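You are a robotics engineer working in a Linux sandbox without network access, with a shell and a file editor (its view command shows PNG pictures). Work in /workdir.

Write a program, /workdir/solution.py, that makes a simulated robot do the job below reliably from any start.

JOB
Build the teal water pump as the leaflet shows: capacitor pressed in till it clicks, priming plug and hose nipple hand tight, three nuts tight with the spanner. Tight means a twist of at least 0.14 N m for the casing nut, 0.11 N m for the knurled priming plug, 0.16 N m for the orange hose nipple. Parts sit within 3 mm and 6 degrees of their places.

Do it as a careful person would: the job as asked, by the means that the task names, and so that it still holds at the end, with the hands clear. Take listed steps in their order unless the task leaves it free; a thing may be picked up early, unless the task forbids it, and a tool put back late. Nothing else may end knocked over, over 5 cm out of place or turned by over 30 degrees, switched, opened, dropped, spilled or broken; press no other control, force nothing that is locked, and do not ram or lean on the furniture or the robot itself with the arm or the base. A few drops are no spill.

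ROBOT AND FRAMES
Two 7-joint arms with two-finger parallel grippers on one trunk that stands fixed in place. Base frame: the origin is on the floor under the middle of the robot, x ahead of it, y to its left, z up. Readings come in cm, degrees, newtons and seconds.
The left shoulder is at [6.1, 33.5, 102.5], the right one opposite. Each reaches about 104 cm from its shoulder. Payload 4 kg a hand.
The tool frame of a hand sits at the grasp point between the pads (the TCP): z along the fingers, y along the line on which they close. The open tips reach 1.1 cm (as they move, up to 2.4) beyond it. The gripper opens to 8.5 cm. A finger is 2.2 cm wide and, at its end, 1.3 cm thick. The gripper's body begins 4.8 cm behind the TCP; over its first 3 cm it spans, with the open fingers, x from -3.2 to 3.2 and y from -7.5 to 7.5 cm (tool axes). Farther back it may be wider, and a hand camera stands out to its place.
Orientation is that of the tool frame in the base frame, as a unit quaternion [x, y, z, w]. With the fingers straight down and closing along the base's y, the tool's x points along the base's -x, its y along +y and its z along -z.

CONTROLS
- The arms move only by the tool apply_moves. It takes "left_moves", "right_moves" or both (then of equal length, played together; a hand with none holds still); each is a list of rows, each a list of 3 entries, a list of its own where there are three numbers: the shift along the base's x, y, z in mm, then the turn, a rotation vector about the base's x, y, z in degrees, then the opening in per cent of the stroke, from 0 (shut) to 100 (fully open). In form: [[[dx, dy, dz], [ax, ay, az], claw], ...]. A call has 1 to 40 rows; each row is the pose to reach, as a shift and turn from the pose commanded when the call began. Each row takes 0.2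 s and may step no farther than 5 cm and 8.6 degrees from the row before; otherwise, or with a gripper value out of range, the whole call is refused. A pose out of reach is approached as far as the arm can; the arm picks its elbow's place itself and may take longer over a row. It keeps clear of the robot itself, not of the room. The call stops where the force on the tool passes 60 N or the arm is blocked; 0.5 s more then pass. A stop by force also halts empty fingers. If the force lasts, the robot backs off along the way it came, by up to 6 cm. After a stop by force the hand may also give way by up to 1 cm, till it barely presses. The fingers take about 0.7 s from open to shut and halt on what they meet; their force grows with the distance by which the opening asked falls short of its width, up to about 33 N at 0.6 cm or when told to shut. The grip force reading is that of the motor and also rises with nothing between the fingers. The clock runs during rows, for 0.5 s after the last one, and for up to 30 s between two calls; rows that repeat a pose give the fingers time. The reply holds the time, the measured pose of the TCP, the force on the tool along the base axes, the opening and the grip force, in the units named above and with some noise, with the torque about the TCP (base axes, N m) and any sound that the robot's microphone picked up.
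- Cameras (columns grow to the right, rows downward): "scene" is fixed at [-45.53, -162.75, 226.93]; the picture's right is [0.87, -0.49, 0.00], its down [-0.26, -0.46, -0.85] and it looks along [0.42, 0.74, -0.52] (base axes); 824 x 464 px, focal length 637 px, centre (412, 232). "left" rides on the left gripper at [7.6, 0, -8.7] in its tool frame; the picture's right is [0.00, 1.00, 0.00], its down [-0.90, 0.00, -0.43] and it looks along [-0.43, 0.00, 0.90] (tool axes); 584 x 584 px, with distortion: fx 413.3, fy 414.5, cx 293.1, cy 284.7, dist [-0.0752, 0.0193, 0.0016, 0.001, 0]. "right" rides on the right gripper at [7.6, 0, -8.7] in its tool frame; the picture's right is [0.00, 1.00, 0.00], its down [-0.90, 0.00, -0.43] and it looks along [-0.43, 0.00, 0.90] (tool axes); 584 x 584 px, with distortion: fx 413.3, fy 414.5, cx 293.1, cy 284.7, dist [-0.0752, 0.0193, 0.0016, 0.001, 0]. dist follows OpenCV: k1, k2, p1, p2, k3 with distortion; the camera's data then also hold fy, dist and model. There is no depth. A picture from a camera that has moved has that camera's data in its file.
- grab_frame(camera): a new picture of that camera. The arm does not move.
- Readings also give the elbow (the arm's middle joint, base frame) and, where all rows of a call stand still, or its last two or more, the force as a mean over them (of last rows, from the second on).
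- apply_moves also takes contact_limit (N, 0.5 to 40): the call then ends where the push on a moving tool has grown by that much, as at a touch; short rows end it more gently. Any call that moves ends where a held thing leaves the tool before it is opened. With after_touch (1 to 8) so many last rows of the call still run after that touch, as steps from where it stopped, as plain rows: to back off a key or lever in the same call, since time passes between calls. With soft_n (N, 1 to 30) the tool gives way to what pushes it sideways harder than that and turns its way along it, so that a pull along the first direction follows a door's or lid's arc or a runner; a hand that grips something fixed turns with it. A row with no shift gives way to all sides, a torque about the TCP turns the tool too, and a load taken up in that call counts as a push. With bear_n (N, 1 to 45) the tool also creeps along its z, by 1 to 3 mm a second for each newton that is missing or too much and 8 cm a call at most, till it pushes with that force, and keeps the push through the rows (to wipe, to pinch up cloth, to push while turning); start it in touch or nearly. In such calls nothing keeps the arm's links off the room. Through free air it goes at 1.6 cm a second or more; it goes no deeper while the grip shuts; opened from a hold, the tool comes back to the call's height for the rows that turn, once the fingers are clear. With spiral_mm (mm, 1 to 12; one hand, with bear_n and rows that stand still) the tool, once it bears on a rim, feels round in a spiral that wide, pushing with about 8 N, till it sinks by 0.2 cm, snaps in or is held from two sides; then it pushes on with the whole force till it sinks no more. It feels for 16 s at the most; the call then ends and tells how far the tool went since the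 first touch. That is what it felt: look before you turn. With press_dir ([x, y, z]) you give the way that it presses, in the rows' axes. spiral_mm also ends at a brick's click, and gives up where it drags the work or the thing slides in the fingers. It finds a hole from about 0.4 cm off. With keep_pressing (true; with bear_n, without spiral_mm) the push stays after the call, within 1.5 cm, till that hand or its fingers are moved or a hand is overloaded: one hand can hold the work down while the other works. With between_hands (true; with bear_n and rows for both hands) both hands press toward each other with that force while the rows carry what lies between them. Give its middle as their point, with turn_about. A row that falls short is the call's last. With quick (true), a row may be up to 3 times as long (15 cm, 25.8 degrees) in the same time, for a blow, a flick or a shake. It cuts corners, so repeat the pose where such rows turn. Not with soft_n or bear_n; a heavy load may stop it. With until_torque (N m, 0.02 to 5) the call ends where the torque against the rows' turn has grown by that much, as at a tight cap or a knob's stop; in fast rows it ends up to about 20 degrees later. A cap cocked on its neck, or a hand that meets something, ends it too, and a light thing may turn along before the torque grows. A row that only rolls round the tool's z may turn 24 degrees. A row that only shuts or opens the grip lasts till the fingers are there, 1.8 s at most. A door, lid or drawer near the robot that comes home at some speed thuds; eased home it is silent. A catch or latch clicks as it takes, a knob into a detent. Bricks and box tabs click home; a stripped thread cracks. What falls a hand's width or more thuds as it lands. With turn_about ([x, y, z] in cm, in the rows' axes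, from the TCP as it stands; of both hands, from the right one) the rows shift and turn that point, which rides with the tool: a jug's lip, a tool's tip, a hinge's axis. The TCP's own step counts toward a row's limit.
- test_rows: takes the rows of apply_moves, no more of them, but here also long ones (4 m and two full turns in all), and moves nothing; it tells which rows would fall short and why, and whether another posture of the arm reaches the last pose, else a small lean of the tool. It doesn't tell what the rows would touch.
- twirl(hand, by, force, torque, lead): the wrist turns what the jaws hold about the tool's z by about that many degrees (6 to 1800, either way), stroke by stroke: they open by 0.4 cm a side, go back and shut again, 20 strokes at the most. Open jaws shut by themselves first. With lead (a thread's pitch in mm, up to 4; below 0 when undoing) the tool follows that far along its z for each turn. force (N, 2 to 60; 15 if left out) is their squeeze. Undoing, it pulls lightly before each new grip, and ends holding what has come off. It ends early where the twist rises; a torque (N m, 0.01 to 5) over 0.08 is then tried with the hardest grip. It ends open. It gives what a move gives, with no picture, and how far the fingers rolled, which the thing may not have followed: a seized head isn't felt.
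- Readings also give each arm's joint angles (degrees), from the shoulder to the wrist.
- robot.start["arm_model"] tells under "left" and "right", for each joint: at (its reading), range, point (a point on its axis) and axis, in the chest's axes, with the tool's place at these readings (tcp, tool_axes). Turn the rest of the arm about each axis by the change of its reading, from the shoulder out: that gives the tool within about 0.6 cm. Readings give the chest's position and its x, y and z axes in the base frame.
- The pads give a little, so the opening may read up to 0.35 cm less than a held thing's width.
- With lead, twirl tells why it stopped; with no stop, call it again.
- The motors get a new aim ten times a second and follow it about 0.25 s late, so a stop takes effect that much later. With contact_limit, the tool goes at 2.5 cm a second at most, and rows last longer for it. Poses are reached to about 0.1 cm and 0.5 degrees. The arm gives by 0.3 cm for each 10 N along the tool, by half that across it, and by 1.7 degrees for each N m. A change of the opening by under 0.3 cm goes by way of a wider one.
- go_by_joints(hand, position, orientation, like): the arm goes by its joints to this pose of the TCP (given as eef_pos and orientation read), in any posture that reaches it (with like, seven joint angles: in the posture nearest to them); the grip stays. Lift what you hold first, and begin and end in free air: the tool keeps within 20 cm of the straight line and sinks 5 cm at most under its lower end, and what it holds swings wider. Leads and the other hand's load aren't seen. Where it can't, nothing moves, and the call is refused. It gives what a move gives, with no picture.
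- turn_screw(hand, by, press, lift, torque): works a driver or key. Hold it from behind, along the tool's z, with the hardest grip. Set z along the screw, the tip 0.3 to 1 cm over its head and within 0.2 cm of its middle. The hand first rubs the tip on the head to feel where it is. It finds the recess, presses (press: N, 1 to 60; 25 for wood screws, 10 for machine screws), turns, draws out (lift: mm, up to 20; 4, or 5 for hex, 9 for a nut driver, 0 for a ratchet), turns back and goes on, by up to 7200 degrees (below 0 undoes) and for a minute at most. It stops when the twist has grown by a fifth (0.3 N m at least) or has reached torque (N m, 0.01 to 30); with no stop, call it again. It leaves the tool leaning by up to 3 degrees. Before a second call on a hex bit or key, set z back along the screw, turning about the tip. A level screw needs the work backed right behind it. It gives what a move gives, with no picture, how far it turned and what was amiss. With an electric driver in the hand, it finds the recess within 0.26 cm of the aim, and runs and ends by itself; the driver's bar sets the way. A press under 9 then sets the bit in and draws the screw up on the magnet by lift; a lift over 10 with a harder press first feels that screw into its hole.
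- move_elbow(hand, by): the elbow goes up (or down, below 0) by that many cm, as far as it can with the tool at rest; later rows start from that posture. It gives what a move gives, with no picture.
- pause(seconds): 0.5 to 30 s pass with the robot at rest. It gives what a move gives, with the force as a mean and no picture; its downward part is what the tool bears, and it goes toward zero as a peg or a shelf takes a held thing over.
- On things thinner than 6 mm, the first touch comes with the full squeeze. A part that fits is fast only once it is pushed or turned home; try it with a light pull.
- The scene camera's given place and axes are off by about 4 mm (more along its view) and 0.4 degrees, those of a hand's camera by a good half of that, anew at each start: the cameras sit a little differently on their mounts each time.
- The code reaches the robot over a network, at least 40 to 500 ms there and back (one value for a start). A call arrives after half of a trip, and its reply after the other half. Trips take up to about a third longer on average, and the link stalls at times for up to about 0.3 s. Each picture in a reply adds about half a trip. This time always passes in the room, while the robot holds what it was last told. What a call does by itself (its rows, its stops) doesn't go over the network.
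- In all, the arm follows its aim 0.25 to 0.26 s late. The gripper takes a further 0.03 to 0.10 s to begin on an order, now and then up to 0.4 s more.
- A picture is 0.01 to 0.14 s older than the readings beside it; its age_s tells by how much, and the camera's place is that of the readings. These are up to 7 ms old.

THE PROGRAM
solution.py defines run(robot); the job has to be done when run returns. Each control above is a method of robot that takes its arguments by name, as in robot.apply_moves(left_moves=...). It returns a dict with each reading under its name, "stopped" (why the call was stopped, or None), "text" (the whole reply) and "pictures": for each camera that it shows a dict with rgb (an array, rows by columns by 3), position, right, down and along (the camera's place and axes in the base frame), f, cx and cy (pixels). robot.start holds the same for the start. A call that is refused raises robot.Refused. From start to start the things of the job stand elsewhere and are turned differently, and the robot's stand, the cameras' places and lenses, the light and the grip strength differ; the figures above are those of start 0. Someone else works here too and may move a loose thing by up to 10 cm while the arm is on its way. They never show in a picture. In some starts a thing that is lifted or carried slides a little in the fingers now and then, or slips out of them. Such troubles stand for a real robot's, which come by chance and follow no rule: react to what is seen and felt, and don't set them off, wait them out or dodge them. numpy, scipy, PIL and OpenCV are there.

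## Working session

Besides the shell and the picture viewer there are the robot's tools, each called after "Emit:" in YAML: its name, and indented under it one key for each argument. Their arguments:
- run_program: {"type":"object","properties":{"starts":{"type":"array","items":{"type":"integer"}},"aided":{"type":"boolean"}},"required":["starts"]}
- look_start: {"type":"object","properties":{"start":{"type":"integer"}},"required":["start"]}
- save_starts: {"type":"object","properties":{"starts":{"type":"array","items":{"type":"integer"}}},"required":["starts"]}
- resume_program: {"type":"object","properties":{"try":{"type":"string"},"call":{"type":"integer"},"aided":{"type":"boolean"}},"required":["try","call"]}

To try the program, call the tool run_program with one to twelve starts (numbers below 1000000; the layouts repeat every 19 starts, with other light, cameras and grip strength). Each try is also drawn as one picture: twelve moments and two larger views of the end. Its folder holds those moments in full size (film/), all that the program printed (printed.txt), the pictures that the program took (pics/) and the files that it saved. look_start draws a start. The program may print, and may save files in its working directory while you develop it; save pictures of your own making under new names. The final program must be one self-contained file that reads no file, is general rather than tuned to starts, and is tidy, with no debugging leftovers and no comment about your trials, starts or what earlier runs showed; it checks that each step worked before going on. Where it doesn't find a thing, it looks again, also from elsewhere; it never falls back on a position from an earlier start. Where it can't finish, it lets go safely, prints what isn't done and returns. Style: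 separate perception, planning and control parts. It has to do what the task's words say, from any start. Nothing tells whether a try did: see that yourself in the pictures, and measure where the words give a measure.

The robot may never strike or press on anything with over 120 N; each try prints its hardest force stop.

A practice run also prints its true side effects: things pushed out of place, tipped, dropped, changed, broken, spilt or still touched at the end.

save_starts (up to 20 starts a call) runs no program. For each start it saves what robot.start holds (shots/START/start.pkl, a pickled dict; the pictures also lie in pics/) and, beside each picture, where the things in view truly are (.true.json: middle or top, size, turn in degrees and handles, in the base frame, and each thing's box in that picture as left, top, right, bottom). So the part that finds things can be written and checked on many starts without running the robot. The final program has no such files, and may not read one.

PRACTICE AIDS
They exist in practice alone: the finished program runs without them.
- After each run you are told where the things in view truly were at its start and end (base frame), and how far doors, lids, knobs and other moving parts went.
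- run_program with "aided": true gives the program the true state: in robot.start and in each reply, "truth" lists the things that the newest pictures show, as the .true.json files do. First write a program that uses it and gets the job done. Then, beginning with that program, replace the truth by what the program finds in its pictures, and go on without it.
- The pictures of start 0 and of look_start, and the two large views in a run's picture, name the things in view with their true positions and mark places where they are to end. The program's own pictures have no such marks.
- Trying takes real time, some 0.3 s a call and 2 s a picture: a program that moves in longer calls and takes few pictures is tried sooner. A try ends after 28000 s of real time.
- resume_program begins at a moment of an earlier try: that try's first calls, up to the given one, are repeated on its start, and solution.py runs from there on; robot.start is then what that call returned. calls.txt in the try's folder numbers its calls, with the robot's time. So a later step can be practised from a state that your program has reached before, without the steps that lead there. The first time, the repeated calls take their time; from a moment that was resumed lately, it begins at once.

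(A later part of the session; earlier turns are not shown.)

Emit:
run_program:
  starts: [1,3,4,6,7,8,11,12,13,2,9,5]
  aided: true

```text
start 1: the program ran to its end; ended at 963 s after 404 calls; force stops 0; side effects: none; picture: runs/031_start1/film.png
truly, at the start (base frame, cm): teal pump housing middle [76.6, 29.7, 81.4], turned -90.0 degrees; pump rotor middle [72.4, 55.5, 82.3], turned -82.0 degrees; pump bearing middle [56.2, 42.8, 75.5], turned -87.0 degrees; end shield middle [71.0, 43.2, 75.3], turned -92.0 degrees; red gasket middle [55.8, 52.0, 76.1], turned -87.0 degrees; shaft seal middle [56.5, 36.8, 75.7], turned -87.0 degrees; brass impeller middle [56.8, 29.8, 75.7], turned -87.0 degrees; teal pump casing middle [83.2, 14.4, 77.1], turned -94.0 degrees; pump capacitor middle [71.5, 3.0, 78.7], turned -89.0 degrees; casing nut middle [62.6, 19.6, 75.5], turned -93.0 degrees; casing nut middle [62.4, 15.1, 75.5], turned -93.0 degrees; casing nut middle [62.1, 10.6, 75.5], turned -93.0 degrees; knurled priming plug middle [71.2, 16.7, 76.1], turned -89.0 degrees; orange hose nipple middle [71.3, 10.3, 77.2], turned -89.0 degrees; pump parts board middle [56.2, 42.0, 75.0], turned -87.0 degrees; left rim clip middle [56.8, -63.0, 74.8], turned to 110.0 degrees (shut 0.0, open 110.0)
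truly, at the end (base frame, cm): teal pump housing middle [72.1, 30.1, 81.4], turned -90.0 degrees; end shield middle [74.5, 30.1, 86.1], turned -90.0 degrees; brass impeller middle [56.7, 29.9, 75.7], turned -87.0 degrees; teal pump casing middle [83.2, 14.4, 77.1], turned -94.0 degrees; pump capacitor middle [66.0, 30.1, 81.3], turned -89.0 degrees; orange hose nipple middle [71.3, 10.3, 77.2], turned -89.0 degrees; pump parts board middle [56.3, 42.0, 75.0], turned -87.0 degrees; nut holder middle [62.4, 15.1, 74.7], turned -93.0 degrees; spanner rest middle [53.1, 8.3, 74.8], turned -80.0 degrees; spanner middle [53.1, 8.3, 75.8], turned -80.0 degrees; rotor rest middle [72.3, 55.4, 75.3], turned -82.0 degrees; fittings holder middle [71.3, 9.5, 74.9], turned -89.0 degrees; black test lead middle [62.4, -29.2, 74.2]; red test lead middle [62.4, -5.2, 74.2]; red test lead middle [62.4, -21.2, 74.2]
truly, parts that move: left rim clip turns from 0 (shut) to 110 (open) degrees: 110 at the start, 110 to 110 on the way, 110 at the end
fitting the end shield: the fingers did not close on it
fitting the end shield: it was not where it had been
fitting the end shield: the fingers met something
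fitting the end shield: it slipped out of the fingers
fitting the end shield: a move was cut short
fitting the impeller: it slipped out of the fingers
fitting the impeller: the elbow would swing out too far
fitting the impeller: the elbow would swing out too far
fitting the impeller: the elbow would swing out too far
fitting the impeller: the elbow would swing out too far
fitting the impeller: the elbow would swing out too far
fitting the impeller: the elbow would swing out too far
fitting the impeller: the elbow would swing out too far
fitting the impeller: the elbow would swing out too far
fitting the impeller: the elbow would swing out too far
fitting the impeller: the elbow would swing out too far
fitting the impeller: the elbow would swing out too far
fitting the impeller: the elbow would swing out too far
fitting the impeller: the elbow would swing out too far
Traceback (most recent call last):
  File "solution.py", line 2427, in run
    try: (DEV.get('body') or _run)(spy)
         ~~~~~~~~~~~~~~~~~~~~~~~~~^^^^^
  File "solution.py", line 2563, in body
    else: experiment(robot,*EXP[k],2400)
          ~~~~~~~~~~^^^^^^^^^^^^^^^^^^^^
  File "solution.py", line 2531, in experiment
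    for s in steps[:8]: job.attempt(*s)
                        ~~~~~~~~~~~^^^^
  File "solution.py", line 2420, in wrapped
    return attempt(label,*a,**k)
  File "solution.py", line 1833, in attempt
    raise Failed(label)
<run_path>.Failed: fitting the impeller

rss 409 real 1299 calls 404 t 962.6 cpu 87

start 3: the program ran to its end; ended at 1025 s after 515 calls; force stops 0; side effects: pm nut is still touched; picture: runs/031_start3/film.png
truly, at the start (base frame, cm): teal pump housing middle [77.5, 31.2, 81.4], turned -91.0 degrees; pump rotor middle [73.8, 56.0, 82.3], turned -83.0 degrees; pump bearing middle [57.4, 41.5, 75.5], turned -93.0 degrees; end shield middle [71.8, 44.7, 75.3], turned -90.0 degrees; red gasket middle [57.9, 50.7, 76.1], turned -93.0 degrees; shaft seal middle [57.1, 35.5, 75.7], turned -93.0 degrees; brass impeller middle [56.7, 28.6, 75.7], turned -93.0 degrees; teal pump casing middle [81.0, 8.3, 77.1], turned -77.0 degrees; pump capacitor middle [69.0, 2.6, 78.7], turned -86.0 degrees; casing nut middle [60.8, 13.8, 75.5], turned -90.0 degrees; casing nut middle [60.8, 9.3, 75.5], turned -90.0 degrees; casing nut middle [60.8, 4.8, 75.5], turned -90.0 degrees; knurled priming plug middle [68.1, 16.2, 76.1], turned -86.0 degrees; orange hose nipple middle [68.5, 9.8, 77.2], turned -86.0 degrees; pump parts board middle [57.4, 40.7, 75.0], turned -93.0 degrees; spanner middle [52.4, 12.4, 75.8], turned -95.0 degrees
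truly, at the end (base frame, cm): teal pump housing middle [69.6, 37.2, 81.4], turned -155.0 degrees; end shield middle [70.6, 35.1, 86.1], turned -155.0 degrees; teal pump casing middle [70.0, 34.7, 89.7], turned -155.0 degrees; pump capacitor middle [67.0, 42.8, 81.3], turned -152.0 degrees; casing nut middle [72.6, 30.8, 87.9], turned 115.0 degrees; knurled priming plug middle [68.1, 16.2, 76.1], turned -86.0 degrees; orange hose nipple middle [68.5, 9.8, 77.2], turned -86.0 degrees; pump parts board middle [57.4, 40.7, 75.0], turned -93.0 degrees; fittings holder middle [68.6, 9.0, 74.9], turned -86.0 degrees; leaflet middle [101.5, 27.4, 87.2], turned -89.0 degrees; nut holder middle [60.8, 9.3, 74.7], turned -90.0 degrees; rotor rest middle [73.7, 56.0, 75.3], turned -83.0 degrees; spanner middle [52.4, 12.4, 75.8], turned -95.0 degrees; spanner rest middle [52.4, 12.4, 74.8], turned -95.0 degrees; red test lead middle [62.4, -5.2, 74.2]; black test lead middle [62.4, -29.2, 74.2]
PULL none free [-7.0, -7.1, -7.7, -7.1]
PULL 15 free [-1.6, -5.0, -7.0, -7.0]
PULL 30 free [10.6, 10.5, 9.8, 8.8]
PULL w free [-7.0, -7.2, -6.9, -6.7]
casing: the hand is caught on something
Traceback (most recent call last):
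  File "solution.py", line 2427, in run
    try: (DEV.get('body') or _run)(spy)
         ~~~~~~~~~~~~~~~~~~~~~~~~~^^^^^
  File "solution.py", line 2563, in body
    else: experiment(robot,*EXP[k],2400)
          ~~~~~~~~~~^^^^^^^^^^^^^^^^^^^^
  File "solution.py", line 2547, in experiment
    centre,start=nut_down(job,0.0,34); first=probe(job,centre,start,kind)
                                             ~~~~~^^^^^^^^^^^^^^^^^^^^^^^
  File "solution.py", line 2491, in probe
    arm.orbit(centre,-6,hold=2); out.append(arm.twist(centre)); done=6*(k+1)
    ~~~~~~~~~^^^^^^^^^^^^^^^^^^
  File "solution.py", line 1347, in orbit
    return self.follow(waypoints + waypoints[-1:] * hold)
           ~~~~~~~~~~~^^^^^^^^^^^^^^^^^^^^^^^^^^^^^^^^^^^
  File "solution.py", line 1341, in follow
    return self.play([(pose[:3, 3] - self.aim[:3, 3], turn_between(self.aim, pose), opening)
           ~~~~~~~~~^^^^^^^^^^^^^^^^^^^^^^^^^^^^^^^^^^^^^^^^^^^^^^^^^^^^^^^^^^^^^^^^^^^^^^^^
  File "solution.py", line 1325, in play
    return self.call("apply_moves", poses[-1], left_moves=rows, **options)
           ~~~~~~~~~^^^^^^^^^^^^^^^^^^^^^^^^^^^^^^^^^^^^^^^^^^^^^^^^^^^^^^
  File "solution.py", line 1311, in call
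    raise Failed("a move was cut short")
<run_path>.Failed: a move was cut short

rss 417 real 2497 calls 515 t 1025.1 cpu 80

start 4: the program ran to its end; ended at 1170 s after 583 calls; force stops 0; side effects: none; picture: runs/031_start4/film.png
truly, at the start (base frame, cm): teal pump housing middle [81.0, 30.3, 81.4], turned -84.0 degrees; pump rotor middle [70.9, 56.6, 82.3], turned -71.0 degrees; pump bearing middle [58.6, 40.6, 75.5], turned -88.0 degrees; end shield middle [71.8, 44.7, 75.3], turned -90.0 degrees; red gasket middle [58.4, 49.8, 76.1], turned -88.0 degrees; shaft seal middle [58.8, 34.6, 75.7], turned -88.0 degrees; brass impeller middle [59.0, 27.6, 75.7], turned -88.0 degrees; teal pump casing middle [80.7, 7.4, 77.1], turned -77.0 degrees; pump capacitor middle [67.2, 7.0, 78.7], turned -93.0 degrees; casing nut middle [61.5, 17.2, 75.5], turned -90.0 degrees; knurled priming plug middle [67.8, 20.7, 76.1], turned -93.0 degrees; orange hose nipple middle [67.5, 14.3, 77.2], turned -93.0 degrees; pump parts board middle [58.6, 39.8, 75.0], turned -88.0 degrees; left rim clip middle [56.8, -63.0, 74.8], turned to 110.0 degrees (shut 0.0, open 110.0); rotor rest middle [70.9, 56.6, 75.3], turned -71.0 degrees; front guard middle [62.0, -72.0, 76.8], turned -90.0 degrees
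truly, at the end (base frame, cm): teal pump housing middle [69.7, 36.4, 81.4], turned -154.0 degrees; end shield middle [70.8, 34.2, 86.1], turned -153.0 degrees; teal pump casing middle [70.2, 33.8, 89.7], turned -154.0 degrees; pump capacitor middle [67.0, 41.9, 81.3], turned -157.0 degrees; casing nut middle [61.5, 17.2, 75.5], turned -90.0 degrees; casing nut middle [72.9, 30.1, 87.9], turned 177.0 degrees; knurled priming plug middle [67.8, 20.7, 76.1], turned -93.0 degrees; orange hose nipple middle [67.5, 14.3, 77.2], turned -93.0 degrees; fittings holder middle [67.5, 13.5, 74.9], turned -93.0 degrees; pump parts board middle [58.6, 39.8, 75.0], turned -88.0 degrees; nut holder middle [61.5, 12.7, 74.7], turned -90.0 degrees; leaflet middle [101.6, 26.3, 87.2], turned -92.0 degrees; rotor rest middle [70.7, 56.6, 75.3], turned -71.0 degrees; spanner middle [55.4, 8.9, 75.8], turned -95.0 degrees; spanner rest middle [55.4, 8.9, 74.8], turned -95.0 degrees; red test lead middle [62.4, -5.2, 74.2]
truly, parts that move: left rim clip turns from 0 (shut) to 110 (open) degrees: 110 at the start, 110 to 110 on the way, 110 at the end
nut: it slipped out of the fingers
PROBE B total 2352 [5, 3, 1, 4, 3, 8, 8] [(87.8, -14.0)] pump -63
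PROBE p15 total 2304 [4, 0, 2, 4, 7, 7, 12] [(87.9, 36.0)] pump -64
rss 418 real 2478 calls 583 t 1170.2 cpu 101

start 6: the program ran to its end; ended at 2417 s after 1206 calls; force stops 0; side effects: none; picture: runs/031_start6/film.png
truly, at the start (base frame, cm): teal pump housing middle [74.5, 31.2, 81.4], turned -88.0 degrees; pump rotor middle [83.6, 49.0, 82.3], turned -63.0 degrees; pump bearing middle [57.4, 44.7, 75.5], turned -89.0 degrees; end shield middle [71.8, 44.7, 75.3], turned -90.0 degrees; red gasket middle [57.1, 53.9, 76.1], turned -89.0 degrees; shaft seal middle [57.5, 38.7, 75.7], turned -89.0 degrees; brass impeller middle [57.7, 31.7, 75.7], turned -89.0 degrees; teal pump casing middle [80.7, 9.4, 77.1], turned -87.0 degrees; pump capacitor middle [68.9, 2.3, 78.7], turned -93.0 degrees; casing nut middle [62.4, 23.0, 75.5], turned -95.0 degrees; casing nut middle [62.0, 18.5, 75.5], turned -95.0 degrees; casing nut middle [61.6, 14.0, 75.5], turned -95.0 degrees; knurled priming plug middle [69.7, 15.9, 76.1], turned -93.0 degrees; orange hose nipple middle [69.3, 9.5, 77.2], turned -93.0 degrees; pump parts board middle [57.4, 43.9, 75.0], turned -89.0 degrees; left rim clip middle [56.8, -63.0, 74.8], turned to 110.0 degrees (shut 0.0, open 110.0)
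truly, at the end (base frame, cm): teal pump housing middle [72.3, 30.5, 81.4], turned -88.0 degrees; end shield middle [64.3, 36.9, 75.7], turned 155.0 degrees; shaft seal middle [57.5, 38.7, 75.7], turned -89.0 degrees; brass impeller middle [56.8, 31.3, 75.7], turned -92.0 degrees; teal pump casing middle [80.7, 9.4, 77.1], turned -87.0 degrees; pump capacitor middle [66.2, 30.3, 81.3], turned -93.0 degrees; casing nut middle [62.4, 23.0, 75.5], turned -95.0 degrees; casing nut middle [62.0, 18.5, 75.5], turned -95.0 degrees; casing nut middle [61.6, 14.0, 75.5], turned -95.0 degrees; knurled priming plug middle [69.7, 15.9, 76.1], turned -93.0 degrees; orange hose nipple middle [69.3, 9.5, 77.2], turned -93.0 degrees; pump parts board middle [57.3, 43.9, 75.0], turned -89.0 degrees; nut holder middle [62.0, 18.5, 74.7], turned -95.0 degrees; spanner rest middle [53.7, 17.2, 74.8], turned -92.0 degrees; spanner middle [53.7, 17.2, 75.8], turned -92.0 degrees; fittings holder middle [69.3, 8.7, 74.9], turned -93.0 degrees
truly, parts that move: left rim clip turns from 0 (shut) to 110 (open) degrees: 110 at the start, 110 to 110 on the way, 110 at the end
fitting the end shield: it slipped out of the fingers
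fitting the end shield: it was not where it had been
fitting the end shield: it was not where it had been
fitting the end shield: it was not where it had been
fitting the end shield: it was not where it had been
fitting the end shield: it was not where it had been
fitting the end shield: the hand met something on its way
fitting the end shield: the fingers did not find it
fitting the end shield: it was not where it had been
fitting the end shield: it was not where it had been
fitting the end shield: it was not where it had been
fitting the end shield: it was not where it had been
fitting the end shield: the hand met something on its way
fitting the end shield: the fingers did not find it
Traceback (most recent call last):
  File "solution.py", line 2427, in run
    try: (DEV.get('body') or _run)(spy)
         ~~~~~~~~~~~~~~~~~~~~~~~~~^^^^^
  File "solution.py", line 2563, in body
    else: experiment(robot,*EXP[k],2400)
          ~~~~~~~~~~^^^^^^^^^^^^^^^^^^^^
  File "solution.py", line 2531, in experiment
    for s in steps[:8]: job.attempt(*s)
                        ~~~~~~~~~~~^^^^
  File "solution.py", line 2420, in wrapped
    return attempt(label,*a,**k)
  File "solution.py", line 1833, in attempt
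    raise Failed(label)
<run_path>.Failed: fitting the end shield

rss 410 real 3227 calls 1206 t 2417.4 cpu 426

start 7: the program ran to its end; ended at 1066 s after 519 calls; force stops 0; side effects: pm nut is still touched; picture: runs/031_start7/film.png
truly, at the start (base frame, cm): teal pump housing middle [75.1, 30.7, 81.4], turned -94.0 degrees; pump rotor middle [84.8, 55.2, 82.3], turned -70.0 degrees; pump bearing middle [56.3, 43.4, 75.5], turned -88.0 degrees; end shield middle [70.5, 45.4, 75.3], turned -87.0 degrees; red gasket middle [56.0, 52.6, 76.1], turned -88.0 degrees; shaft seal middle [56.4, 37.4, 75.7], turned -88.0 degrees; brass impeller middle [56.6, 30.4, 75.7], turned -88.0 degrees; teal pump casing middle [81.2, 14.6, 77.1], turned -107.0 degrees; pump capacitor middle [69.4, 5.3, 78.7], turned -81.0 degrees; casing nut middle [60.7, 17.1, 75.5], turned -86.0 degrees; casing nut middle [61.1, 12.6, 75.5], turned -86.0 degrees; casing nut middle [61.4, 8.1, 75.5], turned -86.0 degrees; knurled priming plug middle [67.2, 18.8, 76.1], turned -81.0 degrees; orange hose nipple middle [68.3, 12.5, 77.2], turned -81.0 degrees; spanner middle [54.1, 11.3, 75.8], turned -81.0 degrees; spanner rest middle [54.1, 11.3, 74.8], turned -81.0 degrees
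truly, at the end (base frame, cm): teal pump housing middle [69.3, 37.0, 81.4], turned -155.0 degrees; pump rotor middle [70.0, 35.7, 83.7], turned -148.0 degrees; end shield middle [70.4, 34.8, 86.1], turned -155.0 degrees; brass impeller middle [69.9, 35.8, 89.5], turned -155.0 degrees; teal pump casing middle [69.8, 34.4, 89.7], turned -154.0 degrees; pump capacitor middle [66.7, 42.6, 81.3], turned -145.0 degrees; casing nut middle [60.7, 17.1, 75.5], turned -86.0 degrees; casing nut middle [72.3, 30.7, 87.9], turned 99.0 degrees; knurled priming plug middle [67.2, 18.8, 76.1], turned -81.0 degrees; orange hose nipple middle [68.3, 12.5, 77.2], turned -81.0 degrees; fittings holder middle [68.4, 11.7, 74.9], turned -81.0 degrees; pump parts board middle [56.3, 42.5, 75.0], turned -88.0 degrees; nut holder middle [61.1, 12.6, 74.7], turned -86.0 degrees; leaflet middle [101.1, 34.2, 87.2], turned -91.0 degrees; spanner middle [54.1, 11.3, 75.8], turned -81.0 degrees; spanner rest middle [54.1, 11.3, 74.8], turned -81.0 degrees
PROBE B total 2388 [5, 9, 3, 7, 3, 7, 9] [(87.8, 11.0)] pump -65
Traceback (most recent call last):
  File "solution.py", line 2427, in run
    try: (DEV.get('body') or _run)(spy)
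         ~~~~~~~~~~~~~~~~~~~~~~~~~^^^^^
  File "solution.py", line 2563, in body
    else: experiment(robot,*EXP[k],2400)
          ~~~~~~~~~~^^^^^^^^^^^^^^^^^^^^
  File "solution.py", line 2550, in experiment
    treat(job,t); total=probe(job,centre,start,t)
                        ~~~~~^^^^^^^^^^^^^^^^^^^^
  File "solution.py", line 2491, in probe
    arm.orbit(centre,-6,hold=2); out.append(arm.twist(centre)); done=6*(k+1)
    ~~~~~~~~~^^^^^^^^^^^^^^^^^^
  File "solution.py", line 1347, in orbit
    return self.follow(waypoints + waypoints[-1:] * hold)
           ~~~~~~~~~~~^^^^^^^^^^^^^^^^^^^^^^^^^^^^^^^^^^^
  File "solution.py", line 1341, in follow
    return self.play([(pose[:3, 3] - self.aim[:3, 3], turn_between(self.aim, pose), opening)
           ~~~~~~~~~^^^^^^^^^^^^^^^^^^^^^^^^^^^^^^^^^^^^^^^^^^^^^^^^^^^^^^^^^^^^^^^^^^^^^^^^
  File "solution.py", line 1325, in play
    return self.call("apply_moves", poses[-1], left_moves=rows, **options)
           ~~~~~~~~~^^^^^^^^^^^^^^^^^^^^^^^^^^^^^^^^^^^^^^^^^^^^^^^^^^^^^^
  File "solution.py", line 1311, in call
    raise Failed("a move was cut short")
<run_path>.Failed: a move was cut short

rss 424 real 2305 calls 519 t 1066.2 cpu 81

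start 8: the program ran to its end; ended at 1147 s after 523 calls; force stops 0; side effects: none; picture: runs/031_start8/film.png
truly, at the start (base frame, cm): teal pump housing middle [76.1, 30.5, 81.4], turned -95.0 degrees; pump rotor middle [85.3, 50.4, 82.3], turned -107.0 degrees; pump bearing middle [55.5, 40.8, 75.5], turned -94.0 degrees; end shield middle [71.3, 48.5, 75.3], turned -113.0 degrees; red gasket middle [56.2, 49.9, 76.1], turned -94.0 degrees; shaft seal middle [55.1, 34.8, 75.7], turned -94.0 degrees; brass impeller middle [54.6, 27.8, 75.7], turned -94.0 degrees; teal pump casing middle [80.7, 10.1, 77.1], turned -82.0 degrees; pump capacitor middle [69.7, 4.1, 78.7], turned -83.0 degrees; casing nut middle [62.0, 18.8, 75.5], turned -91.0 degrees; casing nut middle [61.9, 14.3, 75.5], turned -91.0 degrees; casing nut middle [61.9, 9.8, 75.5], turned -91.0 degrees; knurled priming plug middle [68.1, 17.7, 76.1], turned -83.0 degrees; orange hose nipple middle [68.9, 11.4, 77.2], turned -83.0 degrees; pump parts board middle [55.5, 40.0, 75.0], turned -94.0 degrees; spanner middle [56.3, 4.7, 75.8], turned -92.0 degrees
truly, at the end (base frame, cm): teal pump housing middle [69.5, 36.8, 81.4], turned -155.0 degrees; end shield middle [70.5, 34.7, 86.1], turned -156.0 degrees; teal pump casing middle [69.8, 34.2, 89.7], turned -156.0 degrees; casing nut middle [62.0, 18.8, 75.5], turned -91.0 degrees; casing nut middle [72.4, 30.4, 87.9], turned -125.0 degrees; knurled priming plug middle [68.1, 17.7, 76.1], turned -83.0 degrees; orange hose nipple middle [68.9, 11.4, 77.2], turned -83.0 degrees; nut holder middle [61.9, 14.3, 74.7], turned -91.0 degrees; fittings holder middle [69.0, 10.6, 74.9], turned -83.0 degrees; pump parts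 board middle [55.5, 39.9, 75.0], turned -94.0 degrees; rotor rest middle [85.1, 50.3, 75.3], turned -107.0 degrees; leaflet middle [102.0, 32.3, 87.2], turned -90.0 degrees; spanner middle [56.3, 4.7, 75.8], turned -92.0 degrees; spanner rest middle [56.3, 4.7, 74.8], turned -92.0 degrees; red test lead middle [62.4, -5.2, 74.2]; black test lead middle [62.4, -29.2, 74.2]
casing: the hand is caught on something
PROBE P total 2322 [3, 3, 4, 7, 5, 7, 8] [(87.8, 75.0)] pump -65
PROBE w total 2328 [1, 6, 6, 1, 7, 7, 8] [(87.8, 69.0)] pump -66
rss 422 real 2676 calls 523 t 1147.2 cpu 79

start 11: the program ran to its end; ended at 968 s after 470 calls; force stops 0; side effects: pm nut is still touched; picture: runs/031_start11/film.png
truly, at the start (base frame, cm): teal pump housing middle [75.7, 29.9, 81.4], turned -88.0 degrees; pump rotor middle [85.0, 55.0, 82.3], turned -98.0 degrees; pump bearing middle [58.0, 46.8, 75.5], turned -90.0 degrees; end shield middle [73.0, 44.1, 75.3], turned -93.0 degrees; red gasket middle [58.0, 56.0, 76.1], turned -90.0 degrees; shaft seal middle [58.0, 40.8, 75.7], turned -90.0 degrees; brass impeller middle [58.0, 33.8, 75.7], turned -90.0 degrees; teal pump casing middle [81.6, 14.4, 77.1], turned -99.0 degrees; pump capacitor middle [68.9, 4.3, 78.7], turned -87.0 degrees; casing nut middle [61.9, 14.1, 75.5], turned -91.0 degrees; casing nut middle [61.8, 9.6, 75.5], turned -91.0 degrees; casing nut middle [61.7, 5.1, 75.5], turned -91.0 degrees; knurled priming plug middle [68.2, 18.0, 76.1], turned -87.0 degrees; orange hose nipple middle [68.5, 11.6, 77.2], turned -87.0 degrees; red test lead middle [62.4, -5.2, 74.2]; pump parts board middle [58.0, 46.0, 75.0], turned -90.0 degrees
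truly, at the end (base frame, cm): teal pump housing middle [69.7, 36.7, 81.4], turned -154.0 degrees; end shield middle [70.7, 34.6, 86.1], turned -154.0 degrees; teal pump casing middle [70.1, 34.2, 89.8], turned -153.0 degrees; casing nut middle [72.8, 30.4, 87.9], turned 155.0 degrees; casing nut middle [61.7, 5.1, 75.5], turned -91.0 degrees; knurled priming plug middle [68.2, 18.0, 76.1], turned -87.0 degrees; orange hose nipple middle [68.5, 11.6, 77.2], turned -87.0 degrees; fittings holder middle [68.6, 10.8, 74.9], turned -87.0 degrees; spanner middle [54.6, 20.4, 75.8], turned -91.0 degrees; spanner rest middle [54.6, 20.4, 74.8], turned -91.0 degrees; pump parts board middle [58.0, 46.0, 75.0], turned -90.0 degrees; nut holder middle [61.8, 9.6, 74.7], turned -91.0 degrees; leaflet middle [102.0, 32.6, 87.2], turned -90.0 degrees; rotor rest middle [84.8, 55.0, 75.3], turned -98.0 degrees; red test lead middle [62.4, -5.2, 74.2]; red plug middle [75.5, -7.2, 74.6], turned -90.0 degrees
fitting the impeller: it slipped out of the fingers
Traceback (most recent call last):
  File "solution.py", line 2427, in run
    try: (DEV.get('body') or _run)(spy)
         ~~~~~~~~~~~~~~~~~~~~~~~~~^^^^^
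  File "solution.py", line 2563, in body
    else: experiment(robot,*EXP[k],2400)
          ~~~~~~~~~~^^^^^^^^^^^^^^^^^^^^
  File "solution.py", line 2547, in experiment
    centre,start=nut_down(job,0.0,34); first=probe(job,centre,start,kind)
                                             ~~~~~^^^^^^^^^^^^^^^^^^^^^^^
  File "solution.py", line 2491, in probe
    arm.orbit(centre,-6,hold=2); out.append(arm.twist(centre)); done=6*(k+1)
    ~~~~~~~~~^^^^^^^^^^^^^^^^^^
  File "solution.py", line 1347, in orbit
    return self.follow(waypoints + waypoints[-1:] * hold)
           ~~~~~~~~~~~^^^^^^^^^^^^^^^^^^^^^^^^^^^^^^^^^^^
  File "solution.py", line 1341, in follow
    return self.play([(pose[:3, 3] - self.aim[:3, 3], turn_between(self.aim, pose), opening)
           ~~~~~~~~~^^^^^^^^^^^^^^^^^^^^^^^^^^^^^^^^^^^^^^^^^^^^^^^^^^^^^^^^^^^^^^^^^^^^^^^^
  File "solution.py", line 1325, in play
    return self.call("apply_moves", poses[-1], left_moves=rows, **options)
           ~~~~~~~~~^^^^^^^^^^^^^^^^^^^^^^^^^^^^^^^^^^^^^^^^^^^^^^^^^^^^^^
  File "solution.py", line 1311, in call
    raise Failed("a move was cut short")
<run_path>.Failed: a move was cut short

rss 434 real 2003 calls 470 t 968.3 cpu 89

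start 12: the program ran to its end; ended at 1171 s after 574 calls; force stops 0; side effects: none; picture: runs/031_start12/film.png
truly, at the start (base frame, cm): teal pump housing middle [76.1, 29.7, 81.4], turned -90.0 degrees; pump rotor middle [81.4, 55.6, 82.3], turned -92.0 degrees; pump bearing middle [57.3, 39.3, 75.5], turned -86.0 degrees; end shield middle [75.5, 44.1, 75.3], turned -91.0 degrees; red gasket middle [56.7, 48.5, 76.1], turned -86.0 degrees; shaft seal middle [57.8, 33.4, 75.7], turned -86.0 degrees; brass impeller middle [58.2, 26.4, 75.7], turned -86.0 degrees; teal pump casing middle [80.7, 12.2, 77.1], turned -66.0 degrees; pump capacitor middle [68.3, 5.3, 78.7], turned -86.0 degrees; casing nut middle [61.5, 17.2, 75.5], turned -90.0 degrees; casing nut middle [61.5, 12.7, 75.5], turned -90.0 degrees; casing nut middle [61.5, 8.2, 75.5], turned -90.0 degrees; knurled priming plug middle [67.4, 19.0, 76.1], turned -86.0 degrees; orange hose nipple middle [67.8, 12.6, 77.2], turned -86.0 degrees; spanner middle [55.6, 8.2, 75.8], turned -84.0 degrees; pump parts board middle [57.4, 38.5, 75.0], turned -86.0 degrees
truly, at the end (base frame, cm): teal pump housing middle [69.3, 37.1, 81.4], turned -157.0 degrees; end shield middle [70.3, 34.9, 86.1], turned -157.0 degrees; teal pump casing middle [69.6, 34.5, 89.7], turned -157.0 degrees; casing nut middle [72.1, 30.6, 87.9], turned 174.0 degrees; knurled priming plug middle [67.4, 19.0, 76.1], turned -86.0 degrees; pump parts board middle [57.4, 38.6, 75.0], turned -86.0 degrees; fittings holder middle [67.9, 11.8, 74.9], turned -86.0 degrees; nut holder middle [61.5, 12.7, 74.7], turned -90.0 degrees; leaflet middle [100.2, 35.7, 87.2], turned -89.0 degrees; rotor rest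 middle [81.4, 55.6, 75.3], turned -91.0 degrees; spanner middle [55.6, 8.2, 75.8], turned -84.0 degrees; spanner rest middle [55.6, 8.2, 74.8], turned -84.0 degrees; red test lead middle [62.4, -5.2, 74.2]; black test lead middle [62.4, -29.2, 74.2]; red test lead middle [62.4, -21.2, 74.2]
fitting the end shield: it slipped out of the fingers
fitting the end shield: a move was cut short
casing: the hand is caught on something
PROBE P total 2358 [3, 2, 6, 7, 1, 7, 8] [(87.8, 39.0)] pump -66
PULL nut on FAST [-6.6, -9.5, -11.4, -12.8]
PROBE l total 2370 [4, 6, 5, 6, 1, 4, 12] [(87.8, 27.0)] pump -66
rss 422 real 2662 calls 574 t 1171.3 cpu 87

start 13: the program ran to its end; ended at 508 s after 199 calls; force stops 0; side effects: none; picture: runs/031_start13/film.png
truly, at the start (base frame, cm): teal pump housing middle [75.6, 30.5, 81.4], turned -88.0 degrees; pump rotor middle [83.2, 49.0, 82.3], turned -80.0 degrees; pump bearing middle [58.7, 41.2, 75.5], turned -91.0 degrees; end shield middle [71.8, 44.7, 75.3], turned -90.0 degrees; red gasket middle [58.8, 50.4, 76.1], turned -91.0 degrees; shaft seal middle [58.6, 35.2, 75.7], turned -91.0 degrees; brass impeller middle [58.5, 28.2, 75.7], turned -91.0 degrees; teal pump casing middle [82.1, 15.0, 77.1], turned -83.0 degrees; pump capacitor middle [71.4, 6.1, 78.7], turned -78.0 degrees; casing nut middle [61.0, 14.2, 75.5], turned -88.0 degrees; casing nut middle [61.2, 9.7, 75.5], turned -88.0 degrees; casing nut middle [61.3, 5.2, 75.5], turned -88.0 degrees; knurled priming plug middle [68.7, 19.5, 76.1], turned -78.0 degrees; orange hose nipple middle [70.0, 13.3, 77.2], turned -78.0 degrees; pump parts board middle [58.7, 40.4, 75.0], turned -91.0 degrees; spanner middle [55.0, 5.6,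 75.8], turned -96.0 degrees
truly, at the end (base frame, cm): teal pump housing middle [69.6, 37.0, 81.4], turned -154.0 degrees; pump rotor middle [83.2, 49.0, 82.3], turned -80.0 degrees; end shield middle [71.7, 46.0, 75.3], turned -100.0 degrees; red gasket middle [58.8, 50.4, 76.1], turned -91.0 degrees; shaft seal middle [58.6, 35.2, 75.7], turned -91.0 degrees; brass impeller middle [58.5, 28.2, 75.7], turned -91.0 degrees; teal pump casing middle [82.1, 15.0, 77.1], turned -83.0 degrees; pump capacitor middle [71.4, 6.1, 78.7], turned -78.0 degrees; casing nut middle [72.7, 30.7, 87.9], turned -4.0 degrees; knurled priming plug middle [68.7, 19.5, 76.1], turned -78.0 degrees; orange hose nipple middle [70.0, 13.3, 77.2], turned -78.0 degrees; pump parts board middle [58.7, 40.4, 75.0], turned -91.0 degrees; fittings holder middle [70.1, 12.5, 74.9], turned -78.0 degrees; rotor rest middle [83.2, 49.0, 75.3], turned -80.0 degrees; leaflet middle [100.7, 32.9, 87.2], turned -88.0 degrees; nut holder middle [61.2, 9.6, 74.7], turned -88.0 degrees
PROBE bare total 2172 [0, 0, 0, 3, 3, 9, 13] [(87.9, -132.0)] pump -64
rss 241 real 780 calls 199 t 507.5 cpu 41

start 2: the program ran to its end; ended at 1713 s after 630 calls; force stops 0; side effects: none; picture: runs/031_start2/film.png
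truly, at the start (base frame, cm): teal pump housing middle [75.3, 30.2, 81.4], turned -87.0 degrees; pump rotor middle [84.1, 44.6, 82.3], turned -123.0 degrees; pump bearing middle [57.0, 45.9, 75.5], turned -89.0 degrees; end shield middle [70.7, 44.9, 75.3], turned -95.0 degrees; red gasket middle [56.9, 55.1, 76.1], turned -89.0 degrees; shaft seal middle [57.1, 39.9, 75.7], turned -89.0 degrees; brass impeller middle [57.2, 32.9, 75.7], turned -89.0 degrees; teal pump casing middle [80.8, 11.6, 77.1], turned -70.0 degrees; pump capacitor middle [67.7, 3.4, 78.7], turned -90.0 degrees; casing nut middle [61.5, 15.4, 75.5], turned -90.0 degrees; casing nut middle [61.5, 10.9, 75.5], turned -90.0 degrees; knurled priming plug middle [67.8, 17.1, 76.1], turned -90.0 degrees; orange hose nipple middle [67.8, 10.7, 77.2], turned -90.0 degrees; left rim clip middle [56.8, -63.0, 74.8], turned to 110.0 degrees (shut 0.0, open 110.0); pump parts board middle [57.0, 45.1, 75.0], turned -89.0 degrees; front guard middle [62.0, -72.0, 76.8], turned -90.0 degrees
truly, at the end (base frame, cm): teal pump housing middle [75.0, 30.0, 81.4], turned -84.0 degrees; pump rotor middle [79.2, 37.8, 76.1], turned 75.0 degrees; pump bearing middle [57.0, 45.9, 75.5], turned -89.0 degrees; end shield middle [70.2, 45.2, 75.3], turned -97.0 degrees; red gasket middle [56.9, 55.1, 76.1], turned -89.0 degrees; shaft seal middle [57.1, 39.9, 75.7], turned -89.0 degrees; brass impeller middle [57.2, 32.9, 75.7], turned -89.0 degrees; teal pump casing middle [80.8, 11.6, 77.1], turned -70.0 degrees; pump capacitor middle [67.7, 3.4, 78.7], turned -90.0 degrees; casing nut middle [61.5, 15.4, 75.5], turned -90.0 degrees; knurled priming plug middle [67.8, 17.1, 76.1], turned -90.0 degrees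; orange hose nipple middle [67.8, 10.7, 77.2], turned -90.0 degrees; pump parts board middle [57.0, 45.1, 75.0], turned -89.0 degrees; spanner middle [54.6, 13.6, 75.8], turned -75.0 degrees; spanner rest middle [54.6, 13.6, 74.8], turned -75.0 degrees; nut holder middle [61.5, 10.9, 74.7], turned -90.0 degrees
truly, parts that move: left rim clip turns from 0 (shut) to 110 (open) degrees: 110 at the start, 110 to 110 on the way, 110 at the end
again: the hand met something on its way
again: the hand met something on its way
again: the hand met something on its way
again: the hand met something on its way
again: the hand met something on its way
again: the hand met something on its way
again: the hand met something on its way
again: the hand met something on its way
again: the hand met something on its way
rss 314 real 2669 calls 630 t 1712.4 cpu 730

start 9: the program ran to its end; ended at 2045 s after 770 calls; force stops 0; side effects: none; picture: runs/031_start9/film.png
truly, at the start (base frame, cm): teal pump housing middle [73.0, 30.4, 81.4], turned -87.0 degrees; pump rotor middle [83.0, 51.7, 82.3], turned -93.0 degrees; pump bearing middle [55.6, 42.2, 75.5], turned -94.0 degrees; end shield middle [71.8, 44.7, 75.3], turned -90.0 degrees; red gasket middle [56.2, 51.4, 76.1], turned -94.0 degrees; shaft seal middle [55.3, 36.2, 75.7], turned -94.0 degrees; brass impeller middle [54.9, 29.2, 75.7], turned -94.0 degrees; teal pump casing middle [80.3, 13.1, 77.1], turned -101.0 degrees; pump capacitor middle [68.8, 6.0, 78.7], turned -83.0 degrees; knurled priming plug middle [67.2, 19.6, 76.1], turned -83.0 degrees; orange hose nipple middle [67.9, 13.3, 77.2], turned -83.0 degrees; pump parts board middle [55.6, 41.4, 75.0], turned -94.0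 degrees; left rim clip middle [56.8, -63.0, 74.8], turned to 110.0 degrees (shut 0.0, open 110.0); front guard middle [62.0, -72.0, 76.8], turned -90.0 degrees; black test lead middle [62.4, -29.2, 74.2]; rotor rest middle [83.0, 51.7, 75.3], turned -93.0 degrees
truly, at the end (base frame, cm): teal pump housing middle [72.9, 31.0, 81.4], turned -89.0 degrees; pump rotor middle [54.7, 21.7, 80.7], turned 102.0 degrees; pump bearing middle [55.6, 42.2, 75.5], turned -94.0 degrees; end shield middle [71.8, 44.7, 75.3], turned -90.0 degrees; red gasket middle [56.2, 51.4, 76.1], turned -94.0 degrees; shaft seal middle [55.3, 36.2, 75.7], turned -94.0 degrees; brass impeller middle [54.9, 29.2, 75.7], turned -94.0 degrees; teal pump casing middle [80.4, 13.1, 77.1], turned -101.0 degrees; pump capacitor middle [68.5, 5.8, 78.7], turned -83.0 degrees; casing nut middle [61.3, 17.1, 75.5], turned -89.0 degrees; casing nut middle [64.3, 24.5, 74.3], turned -86.0 degrees; knurled priming plug middle [51.2, 14.5, 75.1], turned 102.0 degrees; orange hose nipple middle [67.9, 13.3, 77.2], turned -83.0 degrees; pump parts board middle [55.6, 41.4, 75.0], turned -94.0 degrees; rotor rest middle [81.0, 48.5, 75.3], turned -96.0 degrees; nut holder middle [61.4, 12.6, 74.7], turned -89.0 degrees
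truly, parts that move: left rim clip turns from 0 (shut) to 110 (open) degrees: 110 at the start, 110 to 110 on the way, 110 at the end
again: the fingers met something
again: it was not where it had been
again: the fingers met something
again: the fingers met something
again: the fingers met something
again: the fingers met something
again: the fingers met something
rss 310 real 2641 calls 770 t 2044.5 cpu 394

start 5: the program ran to its end; ended at 1799 s after 719 calls; force stops 0; side effects: none; picture: runs/031_start5/film.png
truly, at the start (base frame, cm): teal pump housing middle [75.6, 30.1, 81.4], turned -86.0 degrees; pump rotor middle [82.8, 52.4, 82.3], turned -98.0 degrees; pump bearing middle [58.5, 42.2, 75.5], turned -90.0 degrees; end shield middle [71.8, 44.7, 75.3], turned -90.0 degrees; red gasket middle [58.5, 51.4, 76.1], turned -90.0 degrees; shaft seal middle [58.5, 36.2, 75.7], turned -90.0 degrees; brass impeller middle [58.5, 29.2, 75.7], turned -90.0 degrees; teal pump casing middle [82.4, 14.0, 77.1], turned -81.0 degrees; pump capacitor middle [69.3, 4.0, 78.7], turned -83.0 degrees; casing nut middle [60.2, 10.2, 75.5], turned -85.0 degrees; casing nut middle [60.6, 5.7, 75.5], turned -85.0 degrees; knurled priming plug middle [67.7, 17.6, 76.1], turned -83.0 degrees; orange hose nipple middle [68.5, 11.2, 77.2], turned -83.0 degrees; pump parts board middle [58.5, 41.4, 75.0], turned -90.0 degrees; spanner middle [52.3, 15.2, 75.8], turned -99.0 degrees; spanner rest middle [52.3, 15.2, 74.8], turned -99.0 degrees
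truly, at the end (base frame, cm): teal pump housing middle [75.7, 30.1, 81.4], turned -87.0 degrees; pump bearing middle [58.5, 42.2, 75.5], turned -90.0 degrees; end shield middle [71.8, 44.7, 75.3], turned -90.0 degrees; red gasket middle [58.5, 51.4, 76.1], turned -90.0 degrees; shaft seal middle [58.5, 36.2, 75.7], turned -90.0 degrees; brass impeller middle [58.5, 29.2, 75.7], turned -90.0 degrees; teal pump casing middle [82.4, 14.0, 77.1], turned -81.0 degrees; pump capacitor middle [65.8, 20.4, 76.9], turned 24.0 degrees; knurled priming plug middle [68.7, 25.9, 75.0], turned -148.0 degrees; orange hose nipple middle [63.4, 6.5, 77.2], turned -79.0 degrees; pump parts board middle [58.5, 41.4, 75.0], turned -90.0 degrees; spanner middle [51.4, 15.1, 75.8], turned -98.0 degrees; spanner rest middle [52.2, 15.1, 74.8], turned -99.0 degrees; rotor rest middle [82.8, 52.4, 75.3], turned -98.0 degrees; nut holder middle [59.3, 9.8, 74.7], turned -82.0 degrees; black test lead middle [62.4, -29.2, 74.2]
again: the hand met something on its way
again: the hand met something on its way
again: the hand met something on its way
again: the hand met something on its way
again: the hand met something on its way
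again: the hand met something on its way
again: the hand met something on its way
again: the hand met something on its way
again: the hand met something on its way
first: it was not where it had been
rss 301 real 2286 calls 719 t 1798.7 cpu 243
```

```bash
cd /workdir; ls; ls dev; wc -l dev/src/*; ls tries 2>/dev/null | tail -20
```

```text
__pycache__
dev
pics
runs
shots
solution.py
start0
base0.py
build.sh
cal0.py
case.sh
cases.py
e.py
e030.py
ed.py
hooks.py
kin.py
lg.sh
m0.npy
meas.py
mock.py
mont.py
nuts.py
pt.py
rec.py
sh.py
sl.sh
src
src_v1
src_v2
src_v3
src_v4
src_v5
studies.py
tw.py
x_old.py
   128 dev/src/10_head.py
   203 dev/src/20_parts.py
   462 dev/src/30_percept.py
   469 dev/src/40_plan.py
   167 dev/src/50_arm.py
   876 dev/src/60_job.py
  2305 total
```

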